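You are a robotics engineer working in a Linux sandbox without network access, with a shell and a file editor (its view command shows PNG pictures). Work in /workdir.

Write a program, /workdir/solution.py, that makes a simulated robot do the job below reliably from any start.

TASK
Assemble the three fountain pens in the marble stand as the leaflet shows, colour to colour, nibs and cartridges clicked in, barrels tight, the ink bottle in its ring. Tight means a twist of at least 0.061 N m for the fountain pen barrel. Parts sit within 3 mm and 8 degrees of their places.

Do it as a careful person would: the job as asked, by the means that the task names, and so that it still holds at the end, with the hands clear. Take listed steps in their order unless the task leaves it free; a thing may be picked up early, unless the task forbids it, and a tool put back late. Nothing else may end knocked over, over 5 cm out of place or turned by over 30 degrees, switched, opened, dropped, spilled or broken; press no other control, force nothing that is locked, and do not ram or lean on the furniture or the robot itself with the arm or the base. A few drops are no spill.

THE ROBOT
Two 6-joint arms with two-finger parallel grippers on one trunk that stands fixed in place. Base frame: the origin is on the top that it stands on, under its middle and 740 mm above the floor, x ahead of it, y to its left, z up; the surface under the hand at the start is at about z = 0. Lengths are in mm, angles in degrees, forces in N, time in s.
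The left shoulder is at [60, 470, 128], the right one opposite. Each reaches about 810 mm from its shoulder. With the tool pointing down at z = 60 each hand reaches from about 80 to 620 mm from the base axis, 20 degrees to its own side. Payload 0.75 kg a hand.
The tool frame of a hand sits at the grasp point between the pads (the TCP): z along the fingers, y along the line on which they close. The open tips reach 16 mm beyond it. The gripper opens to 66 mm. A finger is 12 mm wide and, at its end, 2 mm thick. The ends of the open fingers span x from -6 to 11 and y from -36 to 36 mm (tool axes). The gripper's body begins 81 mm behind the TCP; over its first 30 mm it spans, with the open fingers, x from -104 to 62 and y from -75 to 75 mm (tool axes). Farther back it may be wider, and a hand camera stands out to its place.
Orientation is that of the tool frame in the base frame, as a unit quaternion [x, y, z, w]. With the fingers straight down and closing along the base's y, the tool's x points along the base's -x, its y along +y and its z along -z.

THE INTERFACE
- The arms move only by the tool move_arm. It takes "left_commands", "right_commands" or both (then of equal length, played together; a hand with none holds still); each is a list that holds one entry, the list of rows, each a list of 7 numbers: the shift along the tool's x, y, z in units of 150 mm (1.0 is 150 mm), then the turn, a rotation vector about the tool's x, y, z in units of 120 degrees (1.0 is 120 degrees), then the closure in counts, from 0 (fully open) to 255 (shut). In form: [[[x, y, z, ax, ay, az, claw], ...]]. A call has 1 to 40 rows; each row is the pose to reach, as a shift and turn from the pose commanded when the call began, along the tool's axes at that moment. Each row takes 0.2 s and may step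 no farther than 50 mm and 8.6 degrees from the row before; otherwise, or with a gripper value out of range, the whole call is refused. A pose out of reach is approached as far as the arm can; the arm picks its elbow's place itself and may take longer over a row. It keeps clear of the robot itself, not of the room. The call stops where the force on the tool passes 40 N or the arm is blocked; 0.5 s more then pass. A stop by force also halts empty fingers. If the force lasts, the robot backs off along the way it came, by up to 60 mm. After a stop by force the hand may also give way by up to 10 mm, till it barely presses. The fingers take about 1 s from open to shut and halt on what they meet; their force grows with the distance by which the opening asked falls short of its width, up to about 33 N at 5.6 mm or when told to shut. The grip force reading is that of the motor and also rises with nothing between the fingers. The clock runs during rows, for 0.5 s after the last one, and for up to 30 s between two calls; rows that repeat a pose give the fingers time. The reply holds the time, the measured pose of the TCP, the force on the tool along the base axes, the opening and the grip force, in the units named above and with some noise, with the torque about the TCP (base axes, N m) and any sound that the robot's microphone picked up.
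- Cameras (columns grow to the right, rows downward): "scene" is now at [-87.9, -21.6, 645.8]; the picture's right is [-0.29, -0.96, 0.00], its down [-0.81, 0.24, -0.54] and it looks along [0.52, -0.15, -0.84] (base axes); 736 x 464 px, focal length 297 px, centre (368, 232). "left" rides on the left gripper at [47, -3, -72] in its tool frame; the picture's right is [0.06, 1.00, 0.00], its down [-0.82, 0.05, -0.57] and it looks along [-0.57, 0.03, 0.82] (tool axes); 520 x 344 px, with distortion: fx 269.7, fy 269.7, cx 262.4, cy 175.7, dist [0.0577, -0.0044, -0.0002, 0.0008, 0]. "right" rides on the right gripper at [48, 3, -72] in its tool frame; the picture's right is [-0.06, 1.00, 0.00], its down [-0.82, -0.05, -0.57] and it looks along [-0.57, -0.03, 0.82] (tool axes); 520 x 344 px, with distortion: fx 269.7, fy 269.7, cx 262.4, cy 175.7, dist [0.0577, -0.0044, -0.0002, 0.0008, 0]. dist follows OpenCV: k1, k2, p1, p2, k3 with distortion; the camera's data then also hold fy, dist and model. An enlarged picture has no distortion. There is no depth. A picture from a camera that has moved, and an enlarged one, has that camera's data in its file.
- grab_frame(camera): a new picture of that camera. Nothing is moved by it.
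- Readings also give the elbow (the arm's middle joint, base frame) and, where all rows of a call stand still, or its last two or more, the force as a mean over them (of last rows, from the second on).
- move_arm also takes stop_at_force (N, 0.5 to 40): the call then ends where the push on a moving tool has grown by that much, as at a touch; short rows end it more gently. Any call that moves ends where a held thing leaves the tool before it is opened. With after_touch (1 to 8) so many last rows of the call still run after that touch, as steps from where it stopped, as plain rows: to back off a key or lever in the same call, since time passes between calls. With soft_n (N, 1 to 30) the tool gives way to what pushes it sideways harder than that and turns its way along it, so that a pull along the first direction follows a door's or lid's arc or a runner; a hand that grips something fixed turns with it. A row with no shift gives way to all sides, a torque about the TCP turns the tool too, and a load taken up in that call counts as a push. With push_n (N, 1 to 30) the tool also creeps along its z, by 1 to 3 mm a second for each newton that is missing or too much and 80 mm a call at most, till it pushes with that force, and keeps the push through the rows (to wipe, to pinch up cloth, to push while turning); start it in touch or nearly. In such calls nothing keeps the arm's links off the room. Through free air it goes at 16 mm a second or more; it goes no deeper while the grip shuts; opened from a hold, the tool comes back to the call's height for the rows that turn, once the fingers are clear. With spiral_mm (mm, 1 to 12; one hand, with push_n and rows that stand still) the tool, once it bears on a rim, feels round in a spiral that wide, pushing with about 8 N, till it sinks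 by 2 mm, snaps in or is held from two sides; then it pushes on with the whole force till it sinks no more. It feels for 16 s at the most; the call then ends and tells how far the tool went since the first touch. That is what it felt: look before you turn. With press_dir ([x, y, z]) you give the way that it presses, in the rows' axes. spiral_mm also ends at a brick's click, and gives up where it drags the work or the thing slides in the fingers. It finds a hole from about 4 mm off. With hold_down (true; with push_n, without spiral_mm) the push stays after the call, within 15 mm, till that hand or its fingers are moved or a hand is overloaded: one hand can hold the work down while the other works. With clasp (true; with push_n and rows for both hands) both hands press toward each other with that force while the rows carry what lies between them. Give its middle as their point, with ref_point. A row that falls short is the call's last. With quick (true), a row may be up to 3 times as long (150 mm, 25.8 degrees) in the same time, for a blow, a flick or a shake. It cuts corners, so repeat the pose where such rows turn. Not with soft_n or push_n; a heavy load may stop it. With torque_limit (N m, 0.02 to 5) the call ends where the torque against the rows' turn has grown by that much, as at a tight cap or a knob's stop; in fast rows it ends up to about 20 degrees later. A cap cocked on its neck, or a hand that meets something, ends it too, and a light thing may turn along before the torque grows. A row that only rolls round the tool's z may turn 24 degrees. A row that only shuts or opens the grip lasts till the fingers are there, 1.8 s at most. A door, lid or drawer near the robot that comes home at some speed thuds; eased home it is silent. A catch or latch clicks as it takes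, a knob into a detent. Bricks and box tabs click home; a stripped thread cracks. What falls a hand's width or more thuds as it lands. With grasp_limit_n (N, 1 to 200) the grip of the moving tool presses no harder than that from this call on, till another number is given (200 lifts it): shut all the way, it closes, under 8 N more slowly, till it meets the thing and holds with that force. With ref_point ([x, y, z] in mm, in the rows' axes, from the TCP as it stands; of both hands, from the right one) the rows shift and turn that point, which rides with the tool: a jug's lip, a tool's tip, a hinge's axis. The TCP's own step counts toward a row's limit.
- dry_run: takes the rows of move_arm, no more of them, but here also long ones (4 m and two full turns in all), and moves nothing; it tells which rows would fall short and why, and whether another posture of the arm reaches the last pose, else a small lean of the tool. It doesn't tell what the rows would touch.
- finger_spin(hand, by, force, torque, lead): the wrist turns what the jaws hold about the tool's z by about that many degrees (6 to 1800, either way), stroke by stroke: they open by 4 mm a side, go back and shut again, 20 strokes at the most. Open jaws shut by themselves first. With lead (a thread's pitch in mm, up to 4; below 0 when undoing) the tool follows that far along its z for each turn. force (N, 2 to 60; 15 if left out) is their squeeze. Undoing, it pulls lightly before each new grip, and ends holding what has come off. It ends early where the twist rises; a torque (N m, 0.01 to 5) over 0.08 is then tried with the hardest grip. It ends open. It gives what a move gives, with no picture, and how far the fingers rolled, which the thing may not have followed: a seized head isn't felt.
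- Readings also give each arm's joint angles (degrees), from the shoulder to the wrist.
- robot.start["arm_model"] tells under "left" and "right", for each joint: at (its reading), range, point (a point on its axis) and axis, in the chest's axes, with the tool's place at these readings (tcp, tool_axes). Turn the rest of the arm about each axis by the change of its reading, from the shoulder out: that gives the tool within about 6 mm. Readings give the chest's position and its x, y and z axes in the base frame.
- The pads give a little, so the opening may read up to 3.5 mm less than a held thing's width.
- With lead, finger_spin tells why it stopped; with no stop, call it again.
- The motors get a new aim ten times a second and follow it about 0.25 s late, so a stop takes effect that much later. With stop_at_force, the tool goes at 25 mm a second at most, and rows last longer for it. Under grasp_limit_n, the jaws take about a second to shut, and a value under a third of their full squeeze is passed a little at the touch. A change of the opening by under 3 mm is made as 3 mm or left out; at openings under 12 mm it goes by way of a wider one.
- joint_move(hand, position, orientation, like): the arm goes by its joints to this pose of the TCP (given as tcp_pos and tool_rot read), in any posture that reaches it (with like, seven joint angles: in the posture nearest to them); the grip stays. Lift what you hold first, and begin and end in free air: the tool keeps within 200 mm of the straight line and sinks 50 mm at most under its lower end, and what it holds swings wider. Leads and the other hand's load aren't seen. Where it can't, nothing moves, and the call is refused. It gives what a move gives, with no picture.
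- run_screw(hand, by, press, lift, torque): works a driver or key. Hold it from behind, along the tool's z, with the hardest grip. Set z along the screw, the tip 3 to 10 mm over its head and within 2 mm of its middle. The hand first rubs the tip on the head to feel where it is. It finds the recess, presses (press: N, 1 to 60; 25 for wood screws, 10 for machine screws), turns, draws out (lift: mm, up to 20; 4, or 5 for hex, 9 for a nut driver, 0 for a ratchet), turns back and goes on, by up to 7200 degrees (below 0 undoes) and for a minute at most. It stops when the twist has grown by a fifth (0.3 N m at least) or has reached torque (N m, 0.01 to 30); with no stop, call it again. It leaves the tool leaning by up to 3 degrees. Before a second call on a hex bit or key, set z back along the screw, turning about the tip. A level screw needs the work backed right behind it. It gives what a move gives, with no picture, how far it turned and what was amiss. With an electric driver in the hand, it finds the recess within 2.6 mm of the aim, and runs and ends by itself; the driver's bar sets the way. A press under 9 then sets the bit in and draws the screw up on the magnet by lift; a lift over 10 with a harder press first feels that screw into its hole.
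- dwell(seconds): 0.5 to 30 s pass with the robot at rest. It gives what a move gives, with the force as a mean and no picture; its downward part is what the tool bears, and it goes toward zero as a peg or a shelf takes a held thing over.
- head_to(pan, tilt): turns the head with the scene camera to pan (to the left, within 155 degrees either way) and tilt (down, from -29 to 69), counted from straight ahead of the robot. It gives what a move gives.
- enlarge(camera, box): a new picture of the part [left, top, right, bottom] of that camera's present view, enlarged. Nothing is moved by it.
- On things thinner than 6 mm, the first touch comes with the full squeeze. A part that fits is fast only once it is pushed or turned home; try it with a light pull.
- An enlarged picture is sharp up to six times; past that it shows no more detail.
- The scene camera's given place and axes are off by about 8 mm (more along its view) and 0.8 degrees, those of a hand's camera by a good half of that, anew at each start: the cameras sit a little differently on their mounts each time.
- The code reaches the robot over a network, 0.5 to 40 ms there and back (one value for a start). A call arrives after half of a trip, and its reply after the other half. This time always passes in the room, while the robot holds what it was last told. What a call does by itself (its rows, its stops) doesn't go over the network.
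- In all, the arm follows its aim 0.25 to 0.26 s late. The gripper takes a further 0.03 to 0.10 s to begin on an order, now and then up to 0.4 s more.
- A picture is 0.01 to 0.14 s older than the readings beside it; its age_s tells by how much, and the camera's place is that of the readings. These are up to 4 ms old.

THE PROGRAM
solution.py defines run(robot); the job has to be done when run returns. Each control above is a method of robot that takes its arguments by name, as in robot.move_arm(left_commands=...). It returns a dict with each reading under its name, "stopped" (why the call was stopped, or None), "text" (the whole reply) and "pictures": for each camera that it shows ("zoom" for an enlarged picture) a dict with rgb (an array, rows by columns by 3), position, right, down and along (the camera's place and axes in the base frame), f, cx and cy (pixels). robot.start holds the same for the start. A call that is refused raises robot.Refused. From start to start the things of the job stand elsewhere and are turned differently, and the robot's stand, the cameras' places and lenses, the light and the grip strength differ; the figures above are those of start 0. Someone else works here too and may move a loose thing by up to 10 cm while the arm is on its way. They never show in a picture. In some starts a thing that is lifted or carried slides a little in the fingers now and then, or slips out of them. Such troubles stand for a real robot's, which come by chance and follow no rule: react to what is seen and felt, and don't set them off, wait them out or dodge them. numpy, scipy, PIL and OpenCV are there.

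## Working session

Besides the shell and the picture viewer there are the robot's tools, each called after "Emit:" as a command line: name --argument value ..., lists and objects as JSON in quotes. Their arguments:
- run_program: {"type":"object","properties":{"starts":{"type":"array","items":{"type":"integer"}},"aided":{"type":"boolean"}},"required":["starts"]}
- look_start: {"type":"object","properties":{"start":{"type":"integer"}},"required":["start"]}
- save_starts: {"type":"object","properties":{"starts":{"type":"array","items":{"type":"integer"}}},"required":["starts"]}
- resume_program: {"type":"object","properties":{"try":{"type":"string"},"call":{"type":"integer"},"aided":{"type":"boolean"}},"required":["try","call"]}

Start 0 reads:
clock: 0.0
left_tcp_pos: [395.7, 469.4, 203.5]
left_tool_rot: [0.0, 1.0, 0.001, -0.006]
left_force: [-1.2, -0.5, -0.5]
left_torque: [-0.01, 0.01, -0.01]
left_width: 66.0
left_grasp_force: 0.1
left_joint angles: [0.2, -3.8, 0.0, 99.1, -0.1, 85.4, 0.1]
left_elbow: [100.0, 470.1, 431.1]
right_tcp_pos: [285.8, -305.1, 321.7]
right_tool_rot: [-0.001, 1.0, -0.003, -0.005]
right_force: [-0.4, -0.2, 0.4]
right_torque: [-0.01, 0.01, -0.01]
right_width: 66.0
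right_grasp_force: 0.0
right_joint angles: [36.1, -12.2, 0.0, 85.2, 0.1, 107.7, 35.9]
right_elbow: [56.1, -473.0, 433.9]
chest position: [0.1, 0.0, 128.0]
chest axes: [[1.0, 0.0, 0.0], [0.0, 1.0, 0.0], [0.0, 0.0, 1.0]]
head pan, tilt: [-16.7, 57.4]
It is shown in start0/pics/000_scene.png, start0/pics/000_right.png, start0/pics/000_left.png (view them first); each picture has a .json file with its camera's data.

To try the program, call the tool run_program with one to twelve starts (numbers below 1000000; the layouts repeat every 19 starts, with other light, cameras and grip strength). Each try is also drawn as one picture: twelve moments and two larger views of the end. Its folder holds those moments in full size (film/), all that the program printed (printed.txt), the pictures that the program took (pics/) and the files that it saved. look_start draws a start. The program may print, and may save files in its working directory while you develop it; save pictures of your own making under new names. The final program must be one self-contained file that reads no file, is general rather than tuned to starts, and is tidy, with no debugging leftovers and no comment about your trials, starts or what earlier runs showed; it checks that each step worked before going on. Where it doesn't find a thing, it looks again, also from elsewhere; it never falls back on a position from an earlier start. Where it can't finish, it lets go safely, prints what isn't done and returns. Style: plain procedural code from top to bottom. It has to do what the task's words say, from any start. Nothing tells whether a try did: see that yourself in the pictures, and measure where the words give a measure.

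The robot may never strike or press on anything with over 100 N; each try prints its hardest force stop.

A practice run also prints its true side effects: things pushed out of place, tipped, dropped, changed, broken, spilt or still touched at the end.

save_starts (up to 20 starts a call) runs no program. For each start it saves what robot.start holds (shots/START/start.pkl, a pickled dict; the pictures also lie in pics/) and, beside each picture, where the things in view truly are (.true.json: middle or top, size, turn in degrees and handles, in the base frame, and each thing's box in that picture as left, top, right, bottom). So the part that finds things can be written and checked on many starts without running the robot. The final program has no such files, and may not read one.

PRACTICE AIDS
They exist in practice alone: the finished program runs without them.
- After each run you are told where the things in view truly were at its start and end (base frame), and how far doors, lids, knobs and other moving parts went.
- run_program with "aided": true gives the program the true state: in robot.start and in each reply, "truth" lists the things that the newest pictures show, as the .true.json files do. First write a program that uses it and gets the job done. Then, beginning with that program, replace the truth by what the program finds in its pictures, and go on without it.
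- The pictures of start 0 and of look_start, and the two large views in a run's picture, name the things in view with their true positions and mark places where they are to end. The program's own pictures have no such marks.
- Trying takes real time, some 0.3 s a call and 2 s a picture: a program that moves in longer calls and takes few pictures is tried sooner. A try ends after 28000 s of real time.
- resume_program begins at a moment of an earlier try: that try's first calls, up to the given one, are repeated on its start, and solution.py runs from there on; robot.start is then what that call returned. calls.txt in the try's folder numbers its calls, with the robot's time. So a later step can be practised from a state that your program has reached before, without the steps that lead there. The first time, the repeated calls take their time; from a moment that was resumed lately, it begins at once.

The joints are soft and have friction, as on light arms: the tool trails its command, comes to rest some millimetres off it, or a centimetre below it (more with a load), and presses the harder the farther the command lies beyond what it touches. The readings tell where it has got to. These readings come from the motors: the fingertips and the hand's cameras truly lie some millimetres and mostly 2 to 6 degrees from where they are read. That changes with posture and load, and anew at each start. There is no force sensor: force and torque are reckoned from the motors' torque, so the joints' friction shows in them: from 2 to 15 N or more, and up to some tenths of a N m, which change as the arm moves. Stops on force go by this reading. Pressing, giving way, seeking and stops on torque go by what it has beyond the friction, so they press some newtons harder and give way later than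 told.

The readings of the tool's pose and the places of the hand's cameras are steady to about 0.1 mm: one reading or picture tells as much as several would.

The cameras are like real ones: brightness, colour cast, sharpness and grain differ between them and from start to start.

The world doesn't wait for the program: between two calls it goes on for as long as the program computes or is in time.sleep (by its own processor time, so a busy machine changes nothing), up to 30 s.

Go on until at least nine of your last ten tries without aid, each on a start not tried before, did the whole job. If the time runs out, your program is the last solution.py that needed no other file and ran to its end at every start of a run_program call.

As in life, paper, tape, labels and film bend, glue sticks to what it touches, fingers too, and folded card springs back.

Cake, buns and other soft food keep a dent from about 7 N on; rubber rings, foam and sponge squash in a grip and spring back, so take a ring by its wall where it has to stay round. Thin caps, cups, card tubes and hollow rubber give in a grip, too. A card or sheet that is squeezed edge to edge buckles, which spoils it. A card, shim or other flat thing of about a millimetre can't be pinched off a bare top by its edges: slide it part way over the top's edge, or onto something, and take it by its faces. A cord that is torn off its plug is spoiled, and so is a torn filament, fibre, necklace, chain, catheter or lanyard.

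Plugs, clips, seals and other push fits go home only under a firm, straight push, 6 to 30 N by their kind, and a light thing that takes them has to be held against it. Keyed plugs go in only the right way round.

```bash
cd /workdir; ls -laR . | head -50; cat start0/pics/*.json; nproc; free -g; python3 -V
```

```text
.:
total 16
drwxr-xr-x  4 agent agent 4096 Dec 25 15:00 .
drwxr-xr-x 22 root  root  4096 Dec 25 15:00 ..
drwxr-xr-x  2 agent agent 4096 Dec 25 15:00 pics
drwxr-xr-x  3 agent agent 4096 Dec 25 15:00 start0

./pics:
total 8
drwxr-xr-x 2 agent agent 4096 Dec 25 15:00 .
drwxr-xr-x 4 agent agent 4096 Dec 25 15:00 ..

./start0:
total 12
drwxr-xr-x 3 agent agent 4096 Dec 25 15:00 .
drwxr-xr-x 4 agent agent 4096 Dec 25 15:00 ..
drwxr-xr-x 2 agent agent 4096 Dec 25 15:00 pics

./start0/pics:
total 1016
drwxr-xr-x 2 agent agent   4096 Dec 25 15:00 .
drwxr-xr-x 3 agent agent   4096 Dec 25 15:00 ..
-rw-r--r-- 1 agent agent    274 Jan  1  1970 000_left.json
-rw-r--r-- 1 agent agent 252799 Jan  1  1970 000_left.png
-rw-r--r-- 1 agent agent    276 Jan  1  1970 000_right.json
-rw-r--r-- 1 agent agent 268974 Jan  1  1970 000_right.png
-rw-r--r-- 1 agent agent    195 Jan  1  1970 000_scene.json
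-rw-r--r-- 1 agent agent 493839 Jan  1  1970 000_scene.png
{"position": [349.6, 466.5, 276.4], "right": [-0.0599, 0.9982, 0.0034], "down": [0.8248, 0.0476, 0.5634], "along": [0.5622, 0.0365, -0.8262], "f": 269.7, "cx": 262.4, "cy": 175.7, "fy": 269.7, "dist": [0.0577, -0.0044, -0.0002, 0.0008, 0], "model": "radial", "age_s": 0.037}{"position": [238.9, -302.2, 393.2], "right": [0.057, 0.9983, -0.0058], "down": [0.8235, -0.0438, 0.5656], "along": [0.5644, -0.0371, -0.8246], "f": 269.7, "cx": 262.4, "cy": 175.7, "fy": 269.7, "dist": [0.0577, -0.0044, -0.0002, 0.0008, 0], "model": "radial", "age_s": 0.016}{"position": [-87.9, -21.6, 645.8], "right": [-0.2872, -0.9579, 0.0], "down": [-0.8068, 0.2419, -0.539], "along": [0.5163, -0.1548, -0.8423], "f": 296.9, "cx": 368.0, "cy": 232.0, "age_s": 0.027}2
               total        used        free      shared  buff/cache   available
Mem:               3           0           3           0           0           3
Swap:              0           0           0
Python 3.13.15
```

View /workdir/start0/pics/000_scene.png

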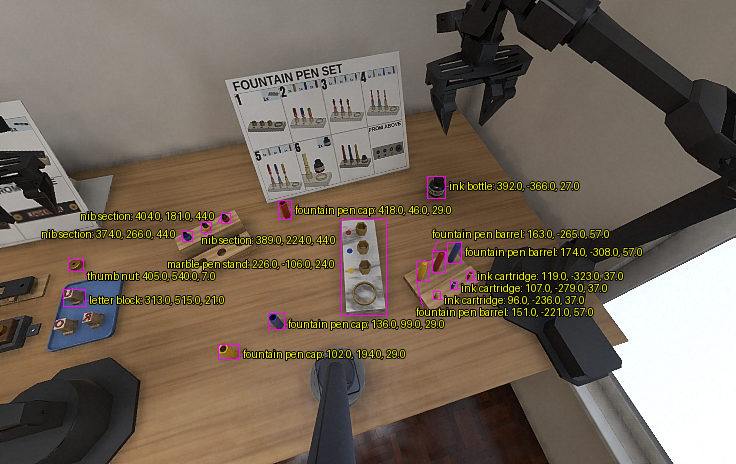

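View /workdir/start0/pics/000_right.png

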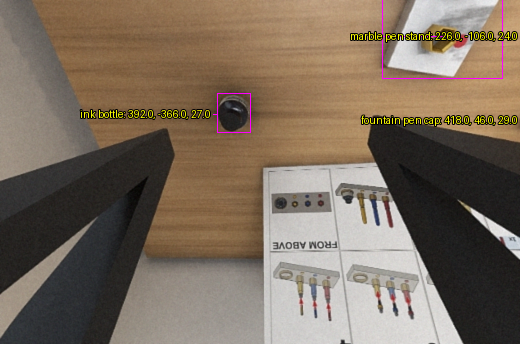

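View /workdir/start0/pics/000_left.png

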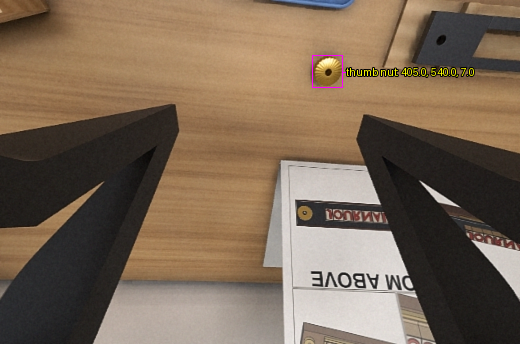

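```bash
cd /workdir; cat > solution.py <<'EOF'
import numpy as np
def run(robot):
    s = robot.start
    print(s.keys())
    for k,v in s.items():
        if k not in ('pictures',): print(k, v)
    for b in ([220,45,420,205],[225,75,325,145],[315,60,410,130],[245,130,335,200],[325,115,415,185],[320,210,410,320],[395,230,495,320],[170,200,270,280],[255,190,315,230],[410,165,460,205],[205,300,295,370]):
        r = robot.enlarge(camera='scene', box=b)
        print(r['text'])
        print({k:v for k,v in r['pictures']['zoom'].items() if k!='rgb'}, r['pictures']['zoom']['rgb'].shape)
EOF
```

```text
(no output)
```

Emit:
run_program --starts '[0]' --aided true

```text
start 0: the program ran to its end; ended at 1 s after 11 calls; force stops 0; side effects: none; picture: runs/001_start0/film.png
truly, at the start (base frame, mm): marble pen stand middle [226.0, -106.0, 24.0], turned 169.0 degrees; fountain pen cap middle [418.0, 46.0, 29.0], turned -61.0 degrees; fountain pen cap middle [136.0, 99.0, 29.0], turned -67.0 degrees; fountain pen cap middle [102.0, 194.0, 29.0], turned -6.0 degrees; ink bottle middle [392.0, -366.0, 27.0], turned -49.0 degrees; nib section middle [404.0, 181.0, 44.0], turned 109.0 degrees; ink cartridge middle [119.0, -323.0, 37.0], turned 105.0 degrees; fountain pen barrel middle [163.0, -265.0, 57.0], turned 105.0 degrees; nib section middle [374.0, 266.0, 44.0], turned 109.0 degrees; ink cartridge middle [107.0, -279.0, 37.0], turned 105.0 degrees; fountain pen barrel middle [174.0, -308.0, 57.0], turned 105.0 degrees; nib section middle [389.0, 224.0, 44.0], turned 109.0 degrees; ink cartridge middle [96.0, -236.0, 37.0], turned 105.0 degrees; fountain pen barrel middle [151.0, -221.0, 57.0], turned 105.0 degrees; letter block middle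 [313.0, 515.0, 21.0], turned -90.0 degrees; thumb nut middle [405.0, 540.0, 7.0], turned 90.0 degrees
truly, at the end (base frame, mm): marble pen stand middle [226.0, -106.0, 24.0], turned 169.0 degrees; fountain pen cap middle [418.0, 46.0, 29.0], turned -61.0 degrees; fountain pen cap middle [136.0, 99.0, 29.0], turned -67.0 degrees; fountain pen cap middle [102.0, 194.0, 29.0], turned -6.0 degrees; ink bottle middle [392.0, -366.0, 27.0], turned -49.0 degrees; nib section middle [404.0, 181.0, 44.0], turned 109.0 degrees; ink cartridge middle [119.0, -323.0, 37.0], turned 105.0 degrees; fountain pen barrel middle [163.0, -265.0, 57.0], turned 105.0 degrees; nib section middle [374.0, 266.0, 44.0], turned 109.0 degrees; ink cartridge middle [107.0, -279.0, 37.0], turned 105.0 degrees; fountain pen barrel middle [174.0, -308.0, 57.0], turned 105.0 degrees; nib section middle [389.0, 224.0, 44.0], turned 109.0 degrees; ink cartridge middle [96.0, -236.0, 37.0], turned 105.0 degrees; fountain pen barrel middle [151.0, -221.0, 57.0], turned 105.0 degrees; letter block middle [313.0, 515.0, 21.0], turned -90.0 degrees; thumb nut middle [405.0, 540.0, 7.0], turned 90.0 degrees
'down': array([-0.8068,  0.2419, -0.539 ]), 'along': array([ 0.5163, -0.1548, -0.8423]), 'f': 1968.1, 'cx': 404.5, 'cy': 1140.1, 'age_s': 0.041} (464, 736, 3)
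6.63 times; it has an f, cx and cy of its own
{'position': array([-87.9, -21.6, 645.8]), 'right': array([-0.2872, -0.9579,  0.    ]), 'down': array([-0.8068,  0.2419, -0.539 ]), 'along': array([ 0.5163, -0.1548, -0.8423]), 'f': 1968.1, 'cx': 885.0, 'cy': 676.1, 'age_s': 0.025} (464, 736, 3)
6.63 times; it has an f, cx and cy of its own
{'position': array([-87.9, -21.6, 645.8]), 'right': array([-0.2872, -0.9579,  0.    ]), 'down': array([-0.8068,  0.2419, -0.539 ]), 'along': array([ 0.5163, -0.1548, -0.8423]), 'f': 1968.1, 'cx': 354.7, 'cy': 775.5, 'age_s': 0.018} (464, 736, 3)
4.22 times; it has an f, cx and cy of its own
{'position': array([-87.9, -21.6, 645.8]), 'right': array([-0.2872, -0.9579,  0.    ]), 'down': array([-0.8068,  0.2419, -0.539 ]), 'along': array([ 0.5163, -0.1548, -0.8423]), 'f': 1252.4, 'cx': 380.7, 'cy': 92.8, 'age_s': 0.025} (464, 736, 3)
5.16 times; it has an f, cx and cy of its own
{'position': array([-87.9, -21.6, 645.8]), 'right': array([-0.2872, -0.9579,  0.    ]), 'down': array([-0.8068,  0.2419, -0.539 ]), 'along': array([ 0.5163, -0.1548, -0.8423]), 'f': 1530.8, 'cx': -29.0, 'cy': 10.3, 'age_s': 0.019} (464, 736, 3)
5.80 times; it has an f, cx and cy of its own
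{'position': array([-87.9, -21.6, 645.8]), 'right': array([-0.2872, -0.9579,  0.    ]), 'down': array([-0.8068,  0.2419, -0.539 ]), 'along': array([ 0.5163, -0.1548, -0.8423]), 'f': 1722.1, 'cx': 1226.4, 'cy': 185.6, 'age_s': 0.046} (464, 736, 3)
11.60 times; it has an f, cx and cy of its own
{'position': array([-87.9, -21.6, 645.8]), 'right': array([-0.2872, -0.9579,  0.    ]), 'down': array([-0.8068,  0.2419, -0.539 ]), 'along': array([ 0.5163, -0.1548, -0.8423]), 'f': 3444.2, 'cx': 1330.8, 'cy': 487.2, 'age_s': 0.039} (464, 736, 3)
11.60 times; it has an f, cx and cy of its own
{'position': array([-87.9, -21.6, 645.8]), 'right': array([-0.2872, -0.9579,  0.    ]), 'down': array([-0.8068,  0.2419, -0.539 ]), 'along': array([ 0.5163, -0.1548, -0.8423]), 'f': 3444.2, 'cx': -409.2, 'cy': 777.2, 'age_s': 0.023} (464, 736, 3)
6.63 times; it has an f, cx and cy of its own
{'position': array([-87.9, -21.6, 645.8]), 'right': array([-0.2872, -0.9579,  0.    ]), 'down': array([-0.8068,  0.2419, -0.539 ]), 'along': array([ 0.5163, -0.1548, -0.8423]), 'f': 1968.1, 'cx': 1150.2, 'cy': -450.7, 'age_s': 0.039} (464, 736, 3)
```

Emit:
save_starts --starts '[0,1,2,3,4,5,6,7,8,9,10,11,12,13,14,15,16,17,18]'

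```text
shots/0: start.pkl, pics/000_scene.true.json, pics/000_right.true.json, pics/000_left.true.json
shots/1: start.pkl, pics/000_scene.true.json, pics/000_right.true.json, pics/000_left.true.json
shots/2: start.pkl, pics/000_scene.true.json, pics/000_right.true.json, pics/000_left.true.json
shots/3: start.pkl, pics/000_scene.true.json, pics/000_right.true.json, pics/000_left.true.json
shots/4: start.pkl, pics/000_scene.true.json, pics/000_right.true.json, pics/000_left.true.json
shots/5: start.pkl, pics/000_scene.true.json, pics/000_right.true.json, pics/000_left.true.json
shots/6: start.pkl, pics/000_scene.true.json, pics/000_right.true.json, pics/000_left.true.json
shots/7: start.pkl, pics/000_scene.true.json, pics/000_right.true.json, pics/000_left.true.json
shots/8: start.pkl, pics/000_scene.true.json, pics/000_right.true.json, pics/000_left.true.json
shots/9: start.pkl, pics/000_scene.true.json, pics/000_right.true.json, pics/000_left.true.json
shots/10: start.pkl, pics/000_scene.true.json, pics/000_right.true.json, pics/000_left.true.json
shots/11: start.pkl, pics/000_scene.true.json, pics/000_right.true.json, pics/000_left.true.json
shots/12: start.pkl, pics/000_scene.true.json, pics/000_right.true.json, pics/000_left.true.json
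shots/13: start.pkl, pics/000_scene.true.json, pics/000_right.true.json, pics/000_left.true.json
shots/14: start.pkl, pics/000_scene.true.json, pics/000_right.true.json, pics/000_left.true.json
shots/15: start.pkl, pics/000_scene.true.json, pics/000_right.true.json, pics/000_left.true.json
shots/16: start.pkl, pics/000_scene.true.json, pics/000_right.true.json, pics/000_left.true.json
shots/17: start.pkl, pics/000_scene.true.json, pics/000_right.true.json, pics/000_left.true.json
shots/18: start.pkl, pics/000_scene.true.json, pics/000_right.true.json, pics/000_left.true.json
```

```bash
cd /workdir; ls -R runs | head -60; head -c 9000 runs/001_start0/printed.txt; python3 -c "
import json
for t in json.load(open('shots/0/pics/000_scene.true.json')): print(t)"; ls shots/0/pics
```

```text
runs:
001_start0

runs/001_start0:
calls.txt
film
film.png
pics
printed.txt
solution.py

runs/001_start0/film:
00_0s.png
01_0s.png
02_0s.png
03_0s.png
04_0s.png
05_0s.png
06_1s.png
07_1s.png
08_1s.png
09_1s.png
10_1s.png
11_1s.png

runs/001_start0/pics:
000_left.json
000_left.png
000_right.json
000_right.png
000_scene.json
000_scene.png
001_zoom.json
001_zoom.png
002_zoom.json
002_zoom.png
003_zoom.json
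003_zoom.png
004_zoom.json
004_zoom.png
005_zoom.json
005_zoom.png
006_zoom.json
006_zoom.png
007_zoom.json
007_zoom.png
008_zoom.json
008_zoom.png
009_zoom.json
009_zoom.png
010_zoom.json
010_zoom.png
011_zoom.json
011_zoom.png
dict_keys(['stopped', 'text', 'clock', 'left_tcp_pos', 'left_tool_rot', 'left_force', 'left_torque', 'left_width', 'left_grasp_force', 'left_joint angles', 'left_elbow', 'right_tcp_pos', 'right_tool_rot', 'right_force', 'right_torque', 'right_width', 'right_grasp_force', 'right_joint angles', 'right_elbow', 'chest position', 'chest axes', 'head pan, tilt', 'truth', 'pictures', 'arm_model'])
stopped None
text clock: 0.0
left_tcp_pos: [395.7, 469.4, 203.5]
left_tool_rot: [0.0, 1.0, 0.001, -0.006]
left_force: [-1.2, -0.5, -0.5]
left_torque: [-0.01, 0.01, -0.01]
left_width: 66.0
left_grasp_force: 0.1
left_joint angles: [0.2, -3.8, 0.0, 99.1, -0.1, 85.4, 0.1]
left_elbow: [100.0, 470.1, 431.1]
right_tcp_pos: [285.8, -305.1, 321.7]
right_tool_rot: [-0.001, 1.0, -0.003, -0.005]
right_force: [-0.4, -0.2, 0.4]
right_torque: [-0.01, 0.01, -0.01]
right_width: 66.0
right_grasp_force: 0.0
right_joint angles: [36.1, -12.2, 0.0, 85.2, 0.1, 107.7, 35.9]
right_elbow: [56.1, -473.0, 433.9]
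chest position: [0.1, 0.0, 128.0]
chest axes: [[1.0, 0.0, 0.0], [0.0, 1.0, 0.0], [0.0, 0.0, 1.0]]
head pan, tilt: [-16.7, 57.4]
clock 0.0
left_tcp_pos [395.7, 469.4, 203.5]
left_tool_rot [0.0, 1.0, 0.001, -0.006]
left_force [-1.2, -0.5, -0.5]
left_torque [-0.01, 0.01, -0.01]
left_width 66.0
left_grasp_force 0.1
left_joint angles [0.2, -3.8, 0.0, 99.1, -0.1, 85.4, 0.1]
left_elbow [100.0, 470.1, 431.1]
right_tcp_pos [285.8, -305.1, 321.7]
right_tool_rot [-0.001, 1.0, -0.003, -0.005]
right_force [-0.4, -0.2, 0.4]
right_torque [-0.01, 0.01, -0.01]
right_width 66.0
right_grasp_force 0.0
right_joint angles [36.1, -12.2, 0.0, 85.2, 0.1, 107.7, 35.9]
right_elbow [56.1, -473.0, 433.9]
chest position [0.1, 0.0, 128.0]
chest axes [[1.0, 0.0, 0.0], [0.0, 1.0, 0.0], [0.0, 0.0, 1.0]]
head pan, tilt [-16.7, 57.4]
truth [{'name': 'marble pen stand', 'centre': [226.0, -106.0, 24.0], 'size': [236.0, 84.0, 48.0], 'yaw': 169.0, 'tilt': 0, 'foot_top_z': [0.0, 48.0]}, {'name': 'fountain pen cap', 'centre': [418.0, 46.0, 29.0], 'size': [16.0, 19.0, 58.0], 'yaw': -61.0, 'tilt': 0, 'foot_top_z': [0.0, 58.0]}, {'name': 'fountain pen cap', 'centre': [136.0, 99.0, 29.0], 'size': [16.0, 19.0, 58.0], 'yaw': -67.0, 'tilt': 0, 'foot_top_z': [0.0, 58.0]}, {'name': 'fountain pen cap', 'centre': [102.0, 194.0, 29.0], 'size': [16.0, 19.0, 58.0], 'yaw': -6.0, 'tilt': 0, 'foot_top_z': [0.0, 58.0]}, {'name': 'ink bottle', 'centre': [392.0, -366.0, 27.0], 'size': [44.0, 44.0, 53.0], 'yaw': -49.0, 'tilt': 0, 'foot_top_z': [0.0, 53.0]}, {'name': 'nib section', 'centre': [404.0, 181.0, 44.0], 'size': [16.0, 16.0, 64.0], 'yaw': 109.0, 'tilt': 0, 'foot_top_z': [12.0, 76.0]}, {'name': 'ink cartridge', 'centre': [119.0, -323.0, 37.0], 'size': [7.0, 7.0, 38.0], 'yaw': 105.0, 'tilt': 0, 'foot_top_z': [18.0, 56.0]}, {'name':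 'fountain pen barrel', 'centre': [163.0, -265.0, 57.0], 'size': [16.0, 16.0, 77.0], 'yaw': 105.0, 'tilt': 0, 'foot_top_z': [18.0, 95.0]}, {'name': 'nib section', 'centre': [374.0, 266.0, 44.0], 'size': [16.0, 16.0, 64.0], 'yaw': 109.0, 'tilt': 0, 'foot_top_z': [12.0, 76.0]}, {'name': 'ink cartridge', 'centre': [107.0, -279.0, 37.0], 'size': [7.0, 7.0, 38.0], 'yaw': 105.0, 'tilt': 0, 'foot_top_z': [18.0, 56.0]}, {'name': 'fountain pen barrel', 'centre': [174.0, -308.0, 57.0], 'size': [16.0, 16.0, 77.0], 'yaw': 105.0, 'tilt': 0, 'foot_top_z': [18.0, 95.0]}, {'name': 'nib section', 'centre': [389.0, 224.0, 44.0], 'size': [16.0, 16.0, 64.0], 'yaw': 109.0, 'tilt': 0, 'foot_top_z': [12.0, 76.0]}, {'name': 'ink cartridge', 'centre': [96.0, -236.0, 37.0], 'size': [7.0, 7.0, 38.0], 'yaw': 105.0, 'tilt': 0, 'foot_top_z': [18.0, 56.0]}, {'name': 'fountain pen barrel', 'centre': [151.0, -221.0, 57.0], 'size': [16.0, 16.0, 77.0], 'yaw': 105.0, 'tilt': 0, 'foot_top_z': [18.0, 95.0]}, {'name': 'letter block', 'centre': [313.0, 515.0, 21.0], 'size': [16.0, 28.0, 33.0], 'yaw': -90.0, 'tilt': 0, 'foot_top_z': [4.0, 37.0]}, {'name': 'thumb nut', 'centre': [405.0, 540.0, 7.0], 'size': [26.0, 26.0, 13.0], 'yaw': 90.0, 'tilt': 0, 'foot_top_z': [0.0, 13.0]}]
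arm_model {'left': {'at': [0.18, -3.79, 0.0, 99.13, -0.12, 85.45, 0.12], 'range': [[-175.0, 175.0], [-104.0, 70.0], [0.0, 0.0], [2.0, 178.0], [-175.0, 175.0], [-105.0, 126.0], [-175.0, 175.0]], 'point': [[60.0, 470.0, -48.0], [60.0, 470.0, 0.0], [60.0, 470.0, 0.0], [99.6, 469.9, 303.3], [298.7, 469.3, 284.7], [398.3, 468.9, 275.4], [396.8, 469.2, 170.7]], 'axis': [[0.0, 0.0, -1.0], [0.0031, 1.0, 0.0], [0.0, 0.0, 0.0], [0.0031, 1.0, 0.0], [-0.9957, 0.0031, 0.093], [0.0033, 1.0, 0.0021], [0.0137, -0.0021, 0.9999]], 'slides': [False, False, False, False, False, False, False], 'tcp': [395.6, 469.4, 75.7], 'tool_axes': [[-0.9999, 0.0003, 0.0129], [0.0003, 1.0, 0.0021], [-0.0129, 0.0021, -0.9999]]}, 'right': {'at': [36.06, -12.15, 0.0, 85.2, 0.12, 107.67, 35.92], 'range': [[-175.0, 175.0], [-104.0, 70.0], [0.0, 0.0], [2.0, 178.0], [-175.0, 175.0], [-105.0, 126.0], [-175.0, 175.0]], 'point': [[60.0, -470.0, -48.0], [60.0, -470.0, 0.0], [60.0, -470.0, 0.0], [56.0, -472.9, 305.8], [210.7, -360.3, 364.1], [288.0, -304.0, 393.3], [286.8, -304.6, 288.6]], 'axis': [[0.0, 0.0, 1.0], [-0.5887, 0.8084, 0.0], [0.0, 0.0, 0.0], [-0.5887, 0.8084, 0.0], [0.7733, 0.5631, 0.2915], [-0.5892, 0.808, 0.002], [-0.0114, -0.0059, -0.9999]], 'slides': [False, False, False, False, False, False, False], 'tcp': [285.8, -305.1, 193.6], 'tool_axes': [[-0.9999, -0.0023, 0.0107], [-0.0024, 1.0, -0.0059], [-0.0106, -0.0059, -0.9999]]}}
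2.90 times; it has an f, cx and cy of its own
{'position': array([-87.9, -21.6, 645.8]), 'right': array([-0.2872, -0.9579,  0.    ]), 'down': array([-0.8068,  0.2419, -0.539 ]), 'along': array([ 0.5163, -0.1548, -0.8423]), 'f': 861.1, 'cx': 507.2, 'cy': 542.3, 'age_s': 0.021} (464, 736, 3)
6.63 times; it has an f, cx and cy of its own
{'position': array([-87.9, -21.6, 645.8]), 'right': array([-0.2872, -0.9579,  0.    ]), 'down': array([-0.8068,  0.2419, -0.539 ]), 'along': array([ 0.5163, -0.1548, -0.8423]), 'f': 1968.1, 'cx': 984.5, 'cy': 1040.7, 'age_s': 0.025} (464, 736, 3)
6.63 times; it has an f, cx and cy of its own
{'position': array([-87.9, -21.6, 645.8]), 'right': array([-0.2872, -0.9579,  0.    ]), 'down': array([-0.8068,  0.2419, -0.539 ]), 'along': array([ 0.5163, -0.1548, -0.8423]), 'f': 1968.1, 'cx': 404.5, 'cy': 1140.1, 'age_s': 0.041} (464, 736, 3)
6.63 times; it has an f, cx and cy of its own
{'position': array([-87.9, -21.6, 645.8]), 'right': array([-0.2872, -0.9579,  0.    ]), 'down': array([-0.8068,  0.2419, -0.539 ]), 'along': array([ 0.5163, -0.1548, -0.8423]), 'f': 1968.1, 'cx': 885.0, 'cy': 676.1, 'age_s': 0.025} (464, 736, 3)
6.63 times; it has an f, cx and cy of its own
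{'position': array([-87.9, -21.6, 645.8]), 'right': array([-0.2872, -0.9579,  0.    ]), 'down': array([-0.8068,  0.2419, -0.539 ]), 'along': array([ 0.5163, -0.1548, -0.8423]), 'f': 1968.1, 'cx': 354.7, 'cy': 775.5, 'age_s': 0.018} (464, 736, 3)
4.22 times; it has an f, cx and cy of its own
{'position': array([-87.9, -21.6, 645.8]), 'right': array([-0.2872, -0.9579,  0.    ]), 'down': array([-0.8068,  0.2419, -0.539 ]), 'along': array([ 0.5163, -0.1548, -0.8423]), 'f': 1252.4, 'cx': 380.7, 'cy': 92.8, 'age_s': 0.025} (464, 736, 3)
5.16 times; it has an f, cx and cy of its own
{'position': array([-87.9, -21.6, 645.8]), 'right': array([-0.2872, -0.9579,  0.    ]), 'down': array([-0.8068,  0.2419, -0.539 ]), 'along': array([ 0.5163, -0.1548, -0.8423]), 'f': 1530.8, 'cx': -29.0, 'cy': 10.3, 'age_s': 0.019} (464, 736, 3)
5.80 times; it has an f, cx and cy of its own
{'position': array([-87.9, -21.6, 645.8]), 'right': array([-0.2872, -0.9579,  0.    ]), 'down': array([-0.8068,  0.2419, -0.539 ]), 'along': array([ 0.5163, -0.1548, -0.8423]), 'f': 1722.1, 'cx': 1226.4, 'cy': 185.6, 'age_s': 0.046} (464, 736, 3)
11.60 times; it has an f, cx and cy of its own
{'position': array([-87.9, -21.6, 645.8]), 'right': array([-0.2872, -0.9579,  0.    ]), 'down': array([-0.8068,  0.2419, -0.539 ]), 'along': array([ 0.5163, -0.1548, -0.8423]), 'f': 3444.2, 'cx': 1330.8, 'cy': 487.2, 'age_s': 0.039} (464, 736, 3)
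11.60 times; it has an f, cx and cy of its own
{'position': array([-87.9, -21.6, 645.8]), 'right': array([-0.2872, -0.9579,  0.    ]), 'down': array([-0.8068,  0.2419, -0.539 ]), 'along': array([ 0.5163, -0.1548, -0.8423]), 'f': 3444.2, 'cx': -409.2, 'cy': 777.2, 'age_s': 0.023} (464, 736, 3)
6.63 times; it has an f, cx and cy of its own
{'position': array([-87.9, -21.6, 645.8]), 'right': array([-0.2872, -0.9579,  0.    ]), 'down': array([-0.8068,  0.2419, -0.539 ]), 'along': array([ 0.5163, -0.1548, -0.8423]), 'f': 1968.1, 'cx': 1150.2, 'cy': -450.7, 'age_s': 0.039} (464, 736, 3)
time_s
things
000_left.json
000_left.png
000_left.true.json
000_right.json
000_right.png
000_right.true.json
000_scene.json
000_scene.png
000_scene.true.json
```

View /workdir/runs/001_start0/pics/001_zoom.png

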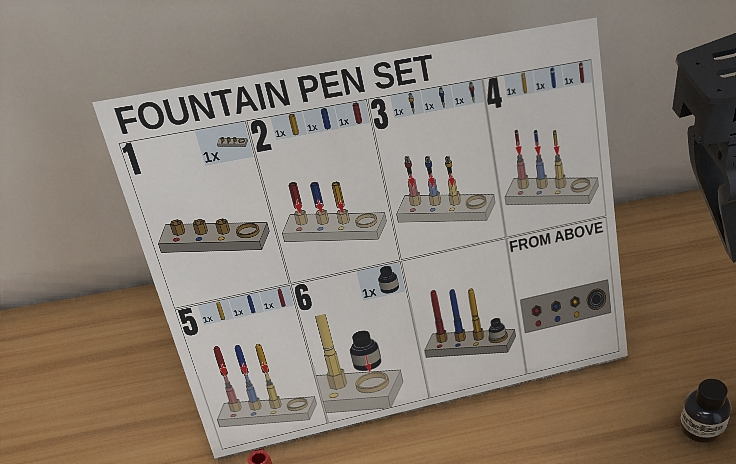

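```bash
cd /workdir; mkdir -p tmp; cat > mont.py <<'EOF'
import sys
from PIL import Image, ImageDraw
def mont(files, out, cols=2, scale=1.0, label=True):
    ims=[Image.open(f).convert('RGB') for f in files]
    ims=[i.resize((int(i.width*scale),int(i.height*scale)),Image.LANCZOS) for i in ims]
    w=max(i.width for i in ims);h=max(i.height for i in ims)
    rows=(len(ims)+cols-1)//cols
    M=Image.new('RGB',(w*cols,h*rows))
    for k,i in enumerate(ims):
        if label:
            d=ImageDraw.Draw(i); t='/'.join(files[k].split('/')[-3::2]); d.rectangle([0,0,6*len(t)+4,12],fill=(0,0,0)); d.text((2,0),t,fill=(255,255,0))
        M.paste(i,((k%cols)*w,(k//cols)*h))
    M.save(out)
if __name__=='__main__':
    mont(sys.argv[4:],sys.argv[1],int(sys.argv[2]),float(sys.argv[3]))
EOF
P=runs/001_start0/pics; python3 mont.py tmp/a.png 2 1 $P/00[2-5]_zoom.png; python3 mont.py tmp/b.png 2 1 $P/00[6-9]_zoom.png $P/01[01]_zoom.png; cat shots/0/pics/000_scene.true.json | head -c 1500
```

```text
{"time_s": 0.0, "things": [{"name": "marble pen stand", "centre": [226.0, -106.0, 24.0], "size": [236.0, 84.0, 48.0], "yaw": 169.0, "tilt": 0, "foot_top_z": [0.0, 48.0], "box": [341, 219, 386, 315]}, {"name": "fountain pen cap", "centre": [418.0, 46.0, 29.0], "size": [16.0, 19.0, 58.0], "yaw": -61.0, "tilt": 0, "foot_top_z": [0.0, 58.0], "box": [278, 200, 291, 219]}, {"name": "fountain pen cap", "centre": [136.0, 99.0, 29.0], "size": [16.0, 19.0, 58.0], "yaw": -67.0, "tilt": 0, "foot_top_z": [0.0, 58.0], "box": [268, 313, 284, 329]}, {"name": "fountain pen cap", "centre": [102.0, 194.0, 29.0], "size": [16.0, 19.0, 58.0], "yaw": -6.0, "tilt": 0, "foot_top_z": [0.0, 58.0], "box": [218, 344, 239, 359]}, {"name": "ink bottle", "centre": [392.0, -366.0, 27.0], "size": [44.0, 44.0, 53.0], "yaw":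 -49.0, "tilt": 0, "foot_top_z": [0.0, 53.0], "box": [427, 176, 445, 198]}, {"name": "nib section", "centre": [404.0, 181.0, 44.0], "size": [16.0, 16.0, 64.0], "yaw": 109.0, "tilt": 0, "foot_top_z": [12.0, 76.0], "box": [221, 213, 230, 223]}, {"name": "ink cartridge", "centre": [119.0, -323.0, 37.0], "size": [7.0, 7.0, 38.0], "yaw": 105.0, "tilt": 0, "foot_top_z": [18.0, 56.0], "box": [466, 271, 473, 280]}, {"name": "fountain pen barrel", "centre": [163.0, -265.0, 57.0], "size": [16.0, 16.0, 77.0], "yaw": 105.0, "tilt": 0, "foot_top_z": [18.0, 95.0], "box": [432, 251, 445, 272]}, {"name": "nib section", "centre": [374.0, 266.0, 44.0], "size": [16.0, 16.0, 64.0], "yaw": 109.0, "tilt": 0, "foo
```

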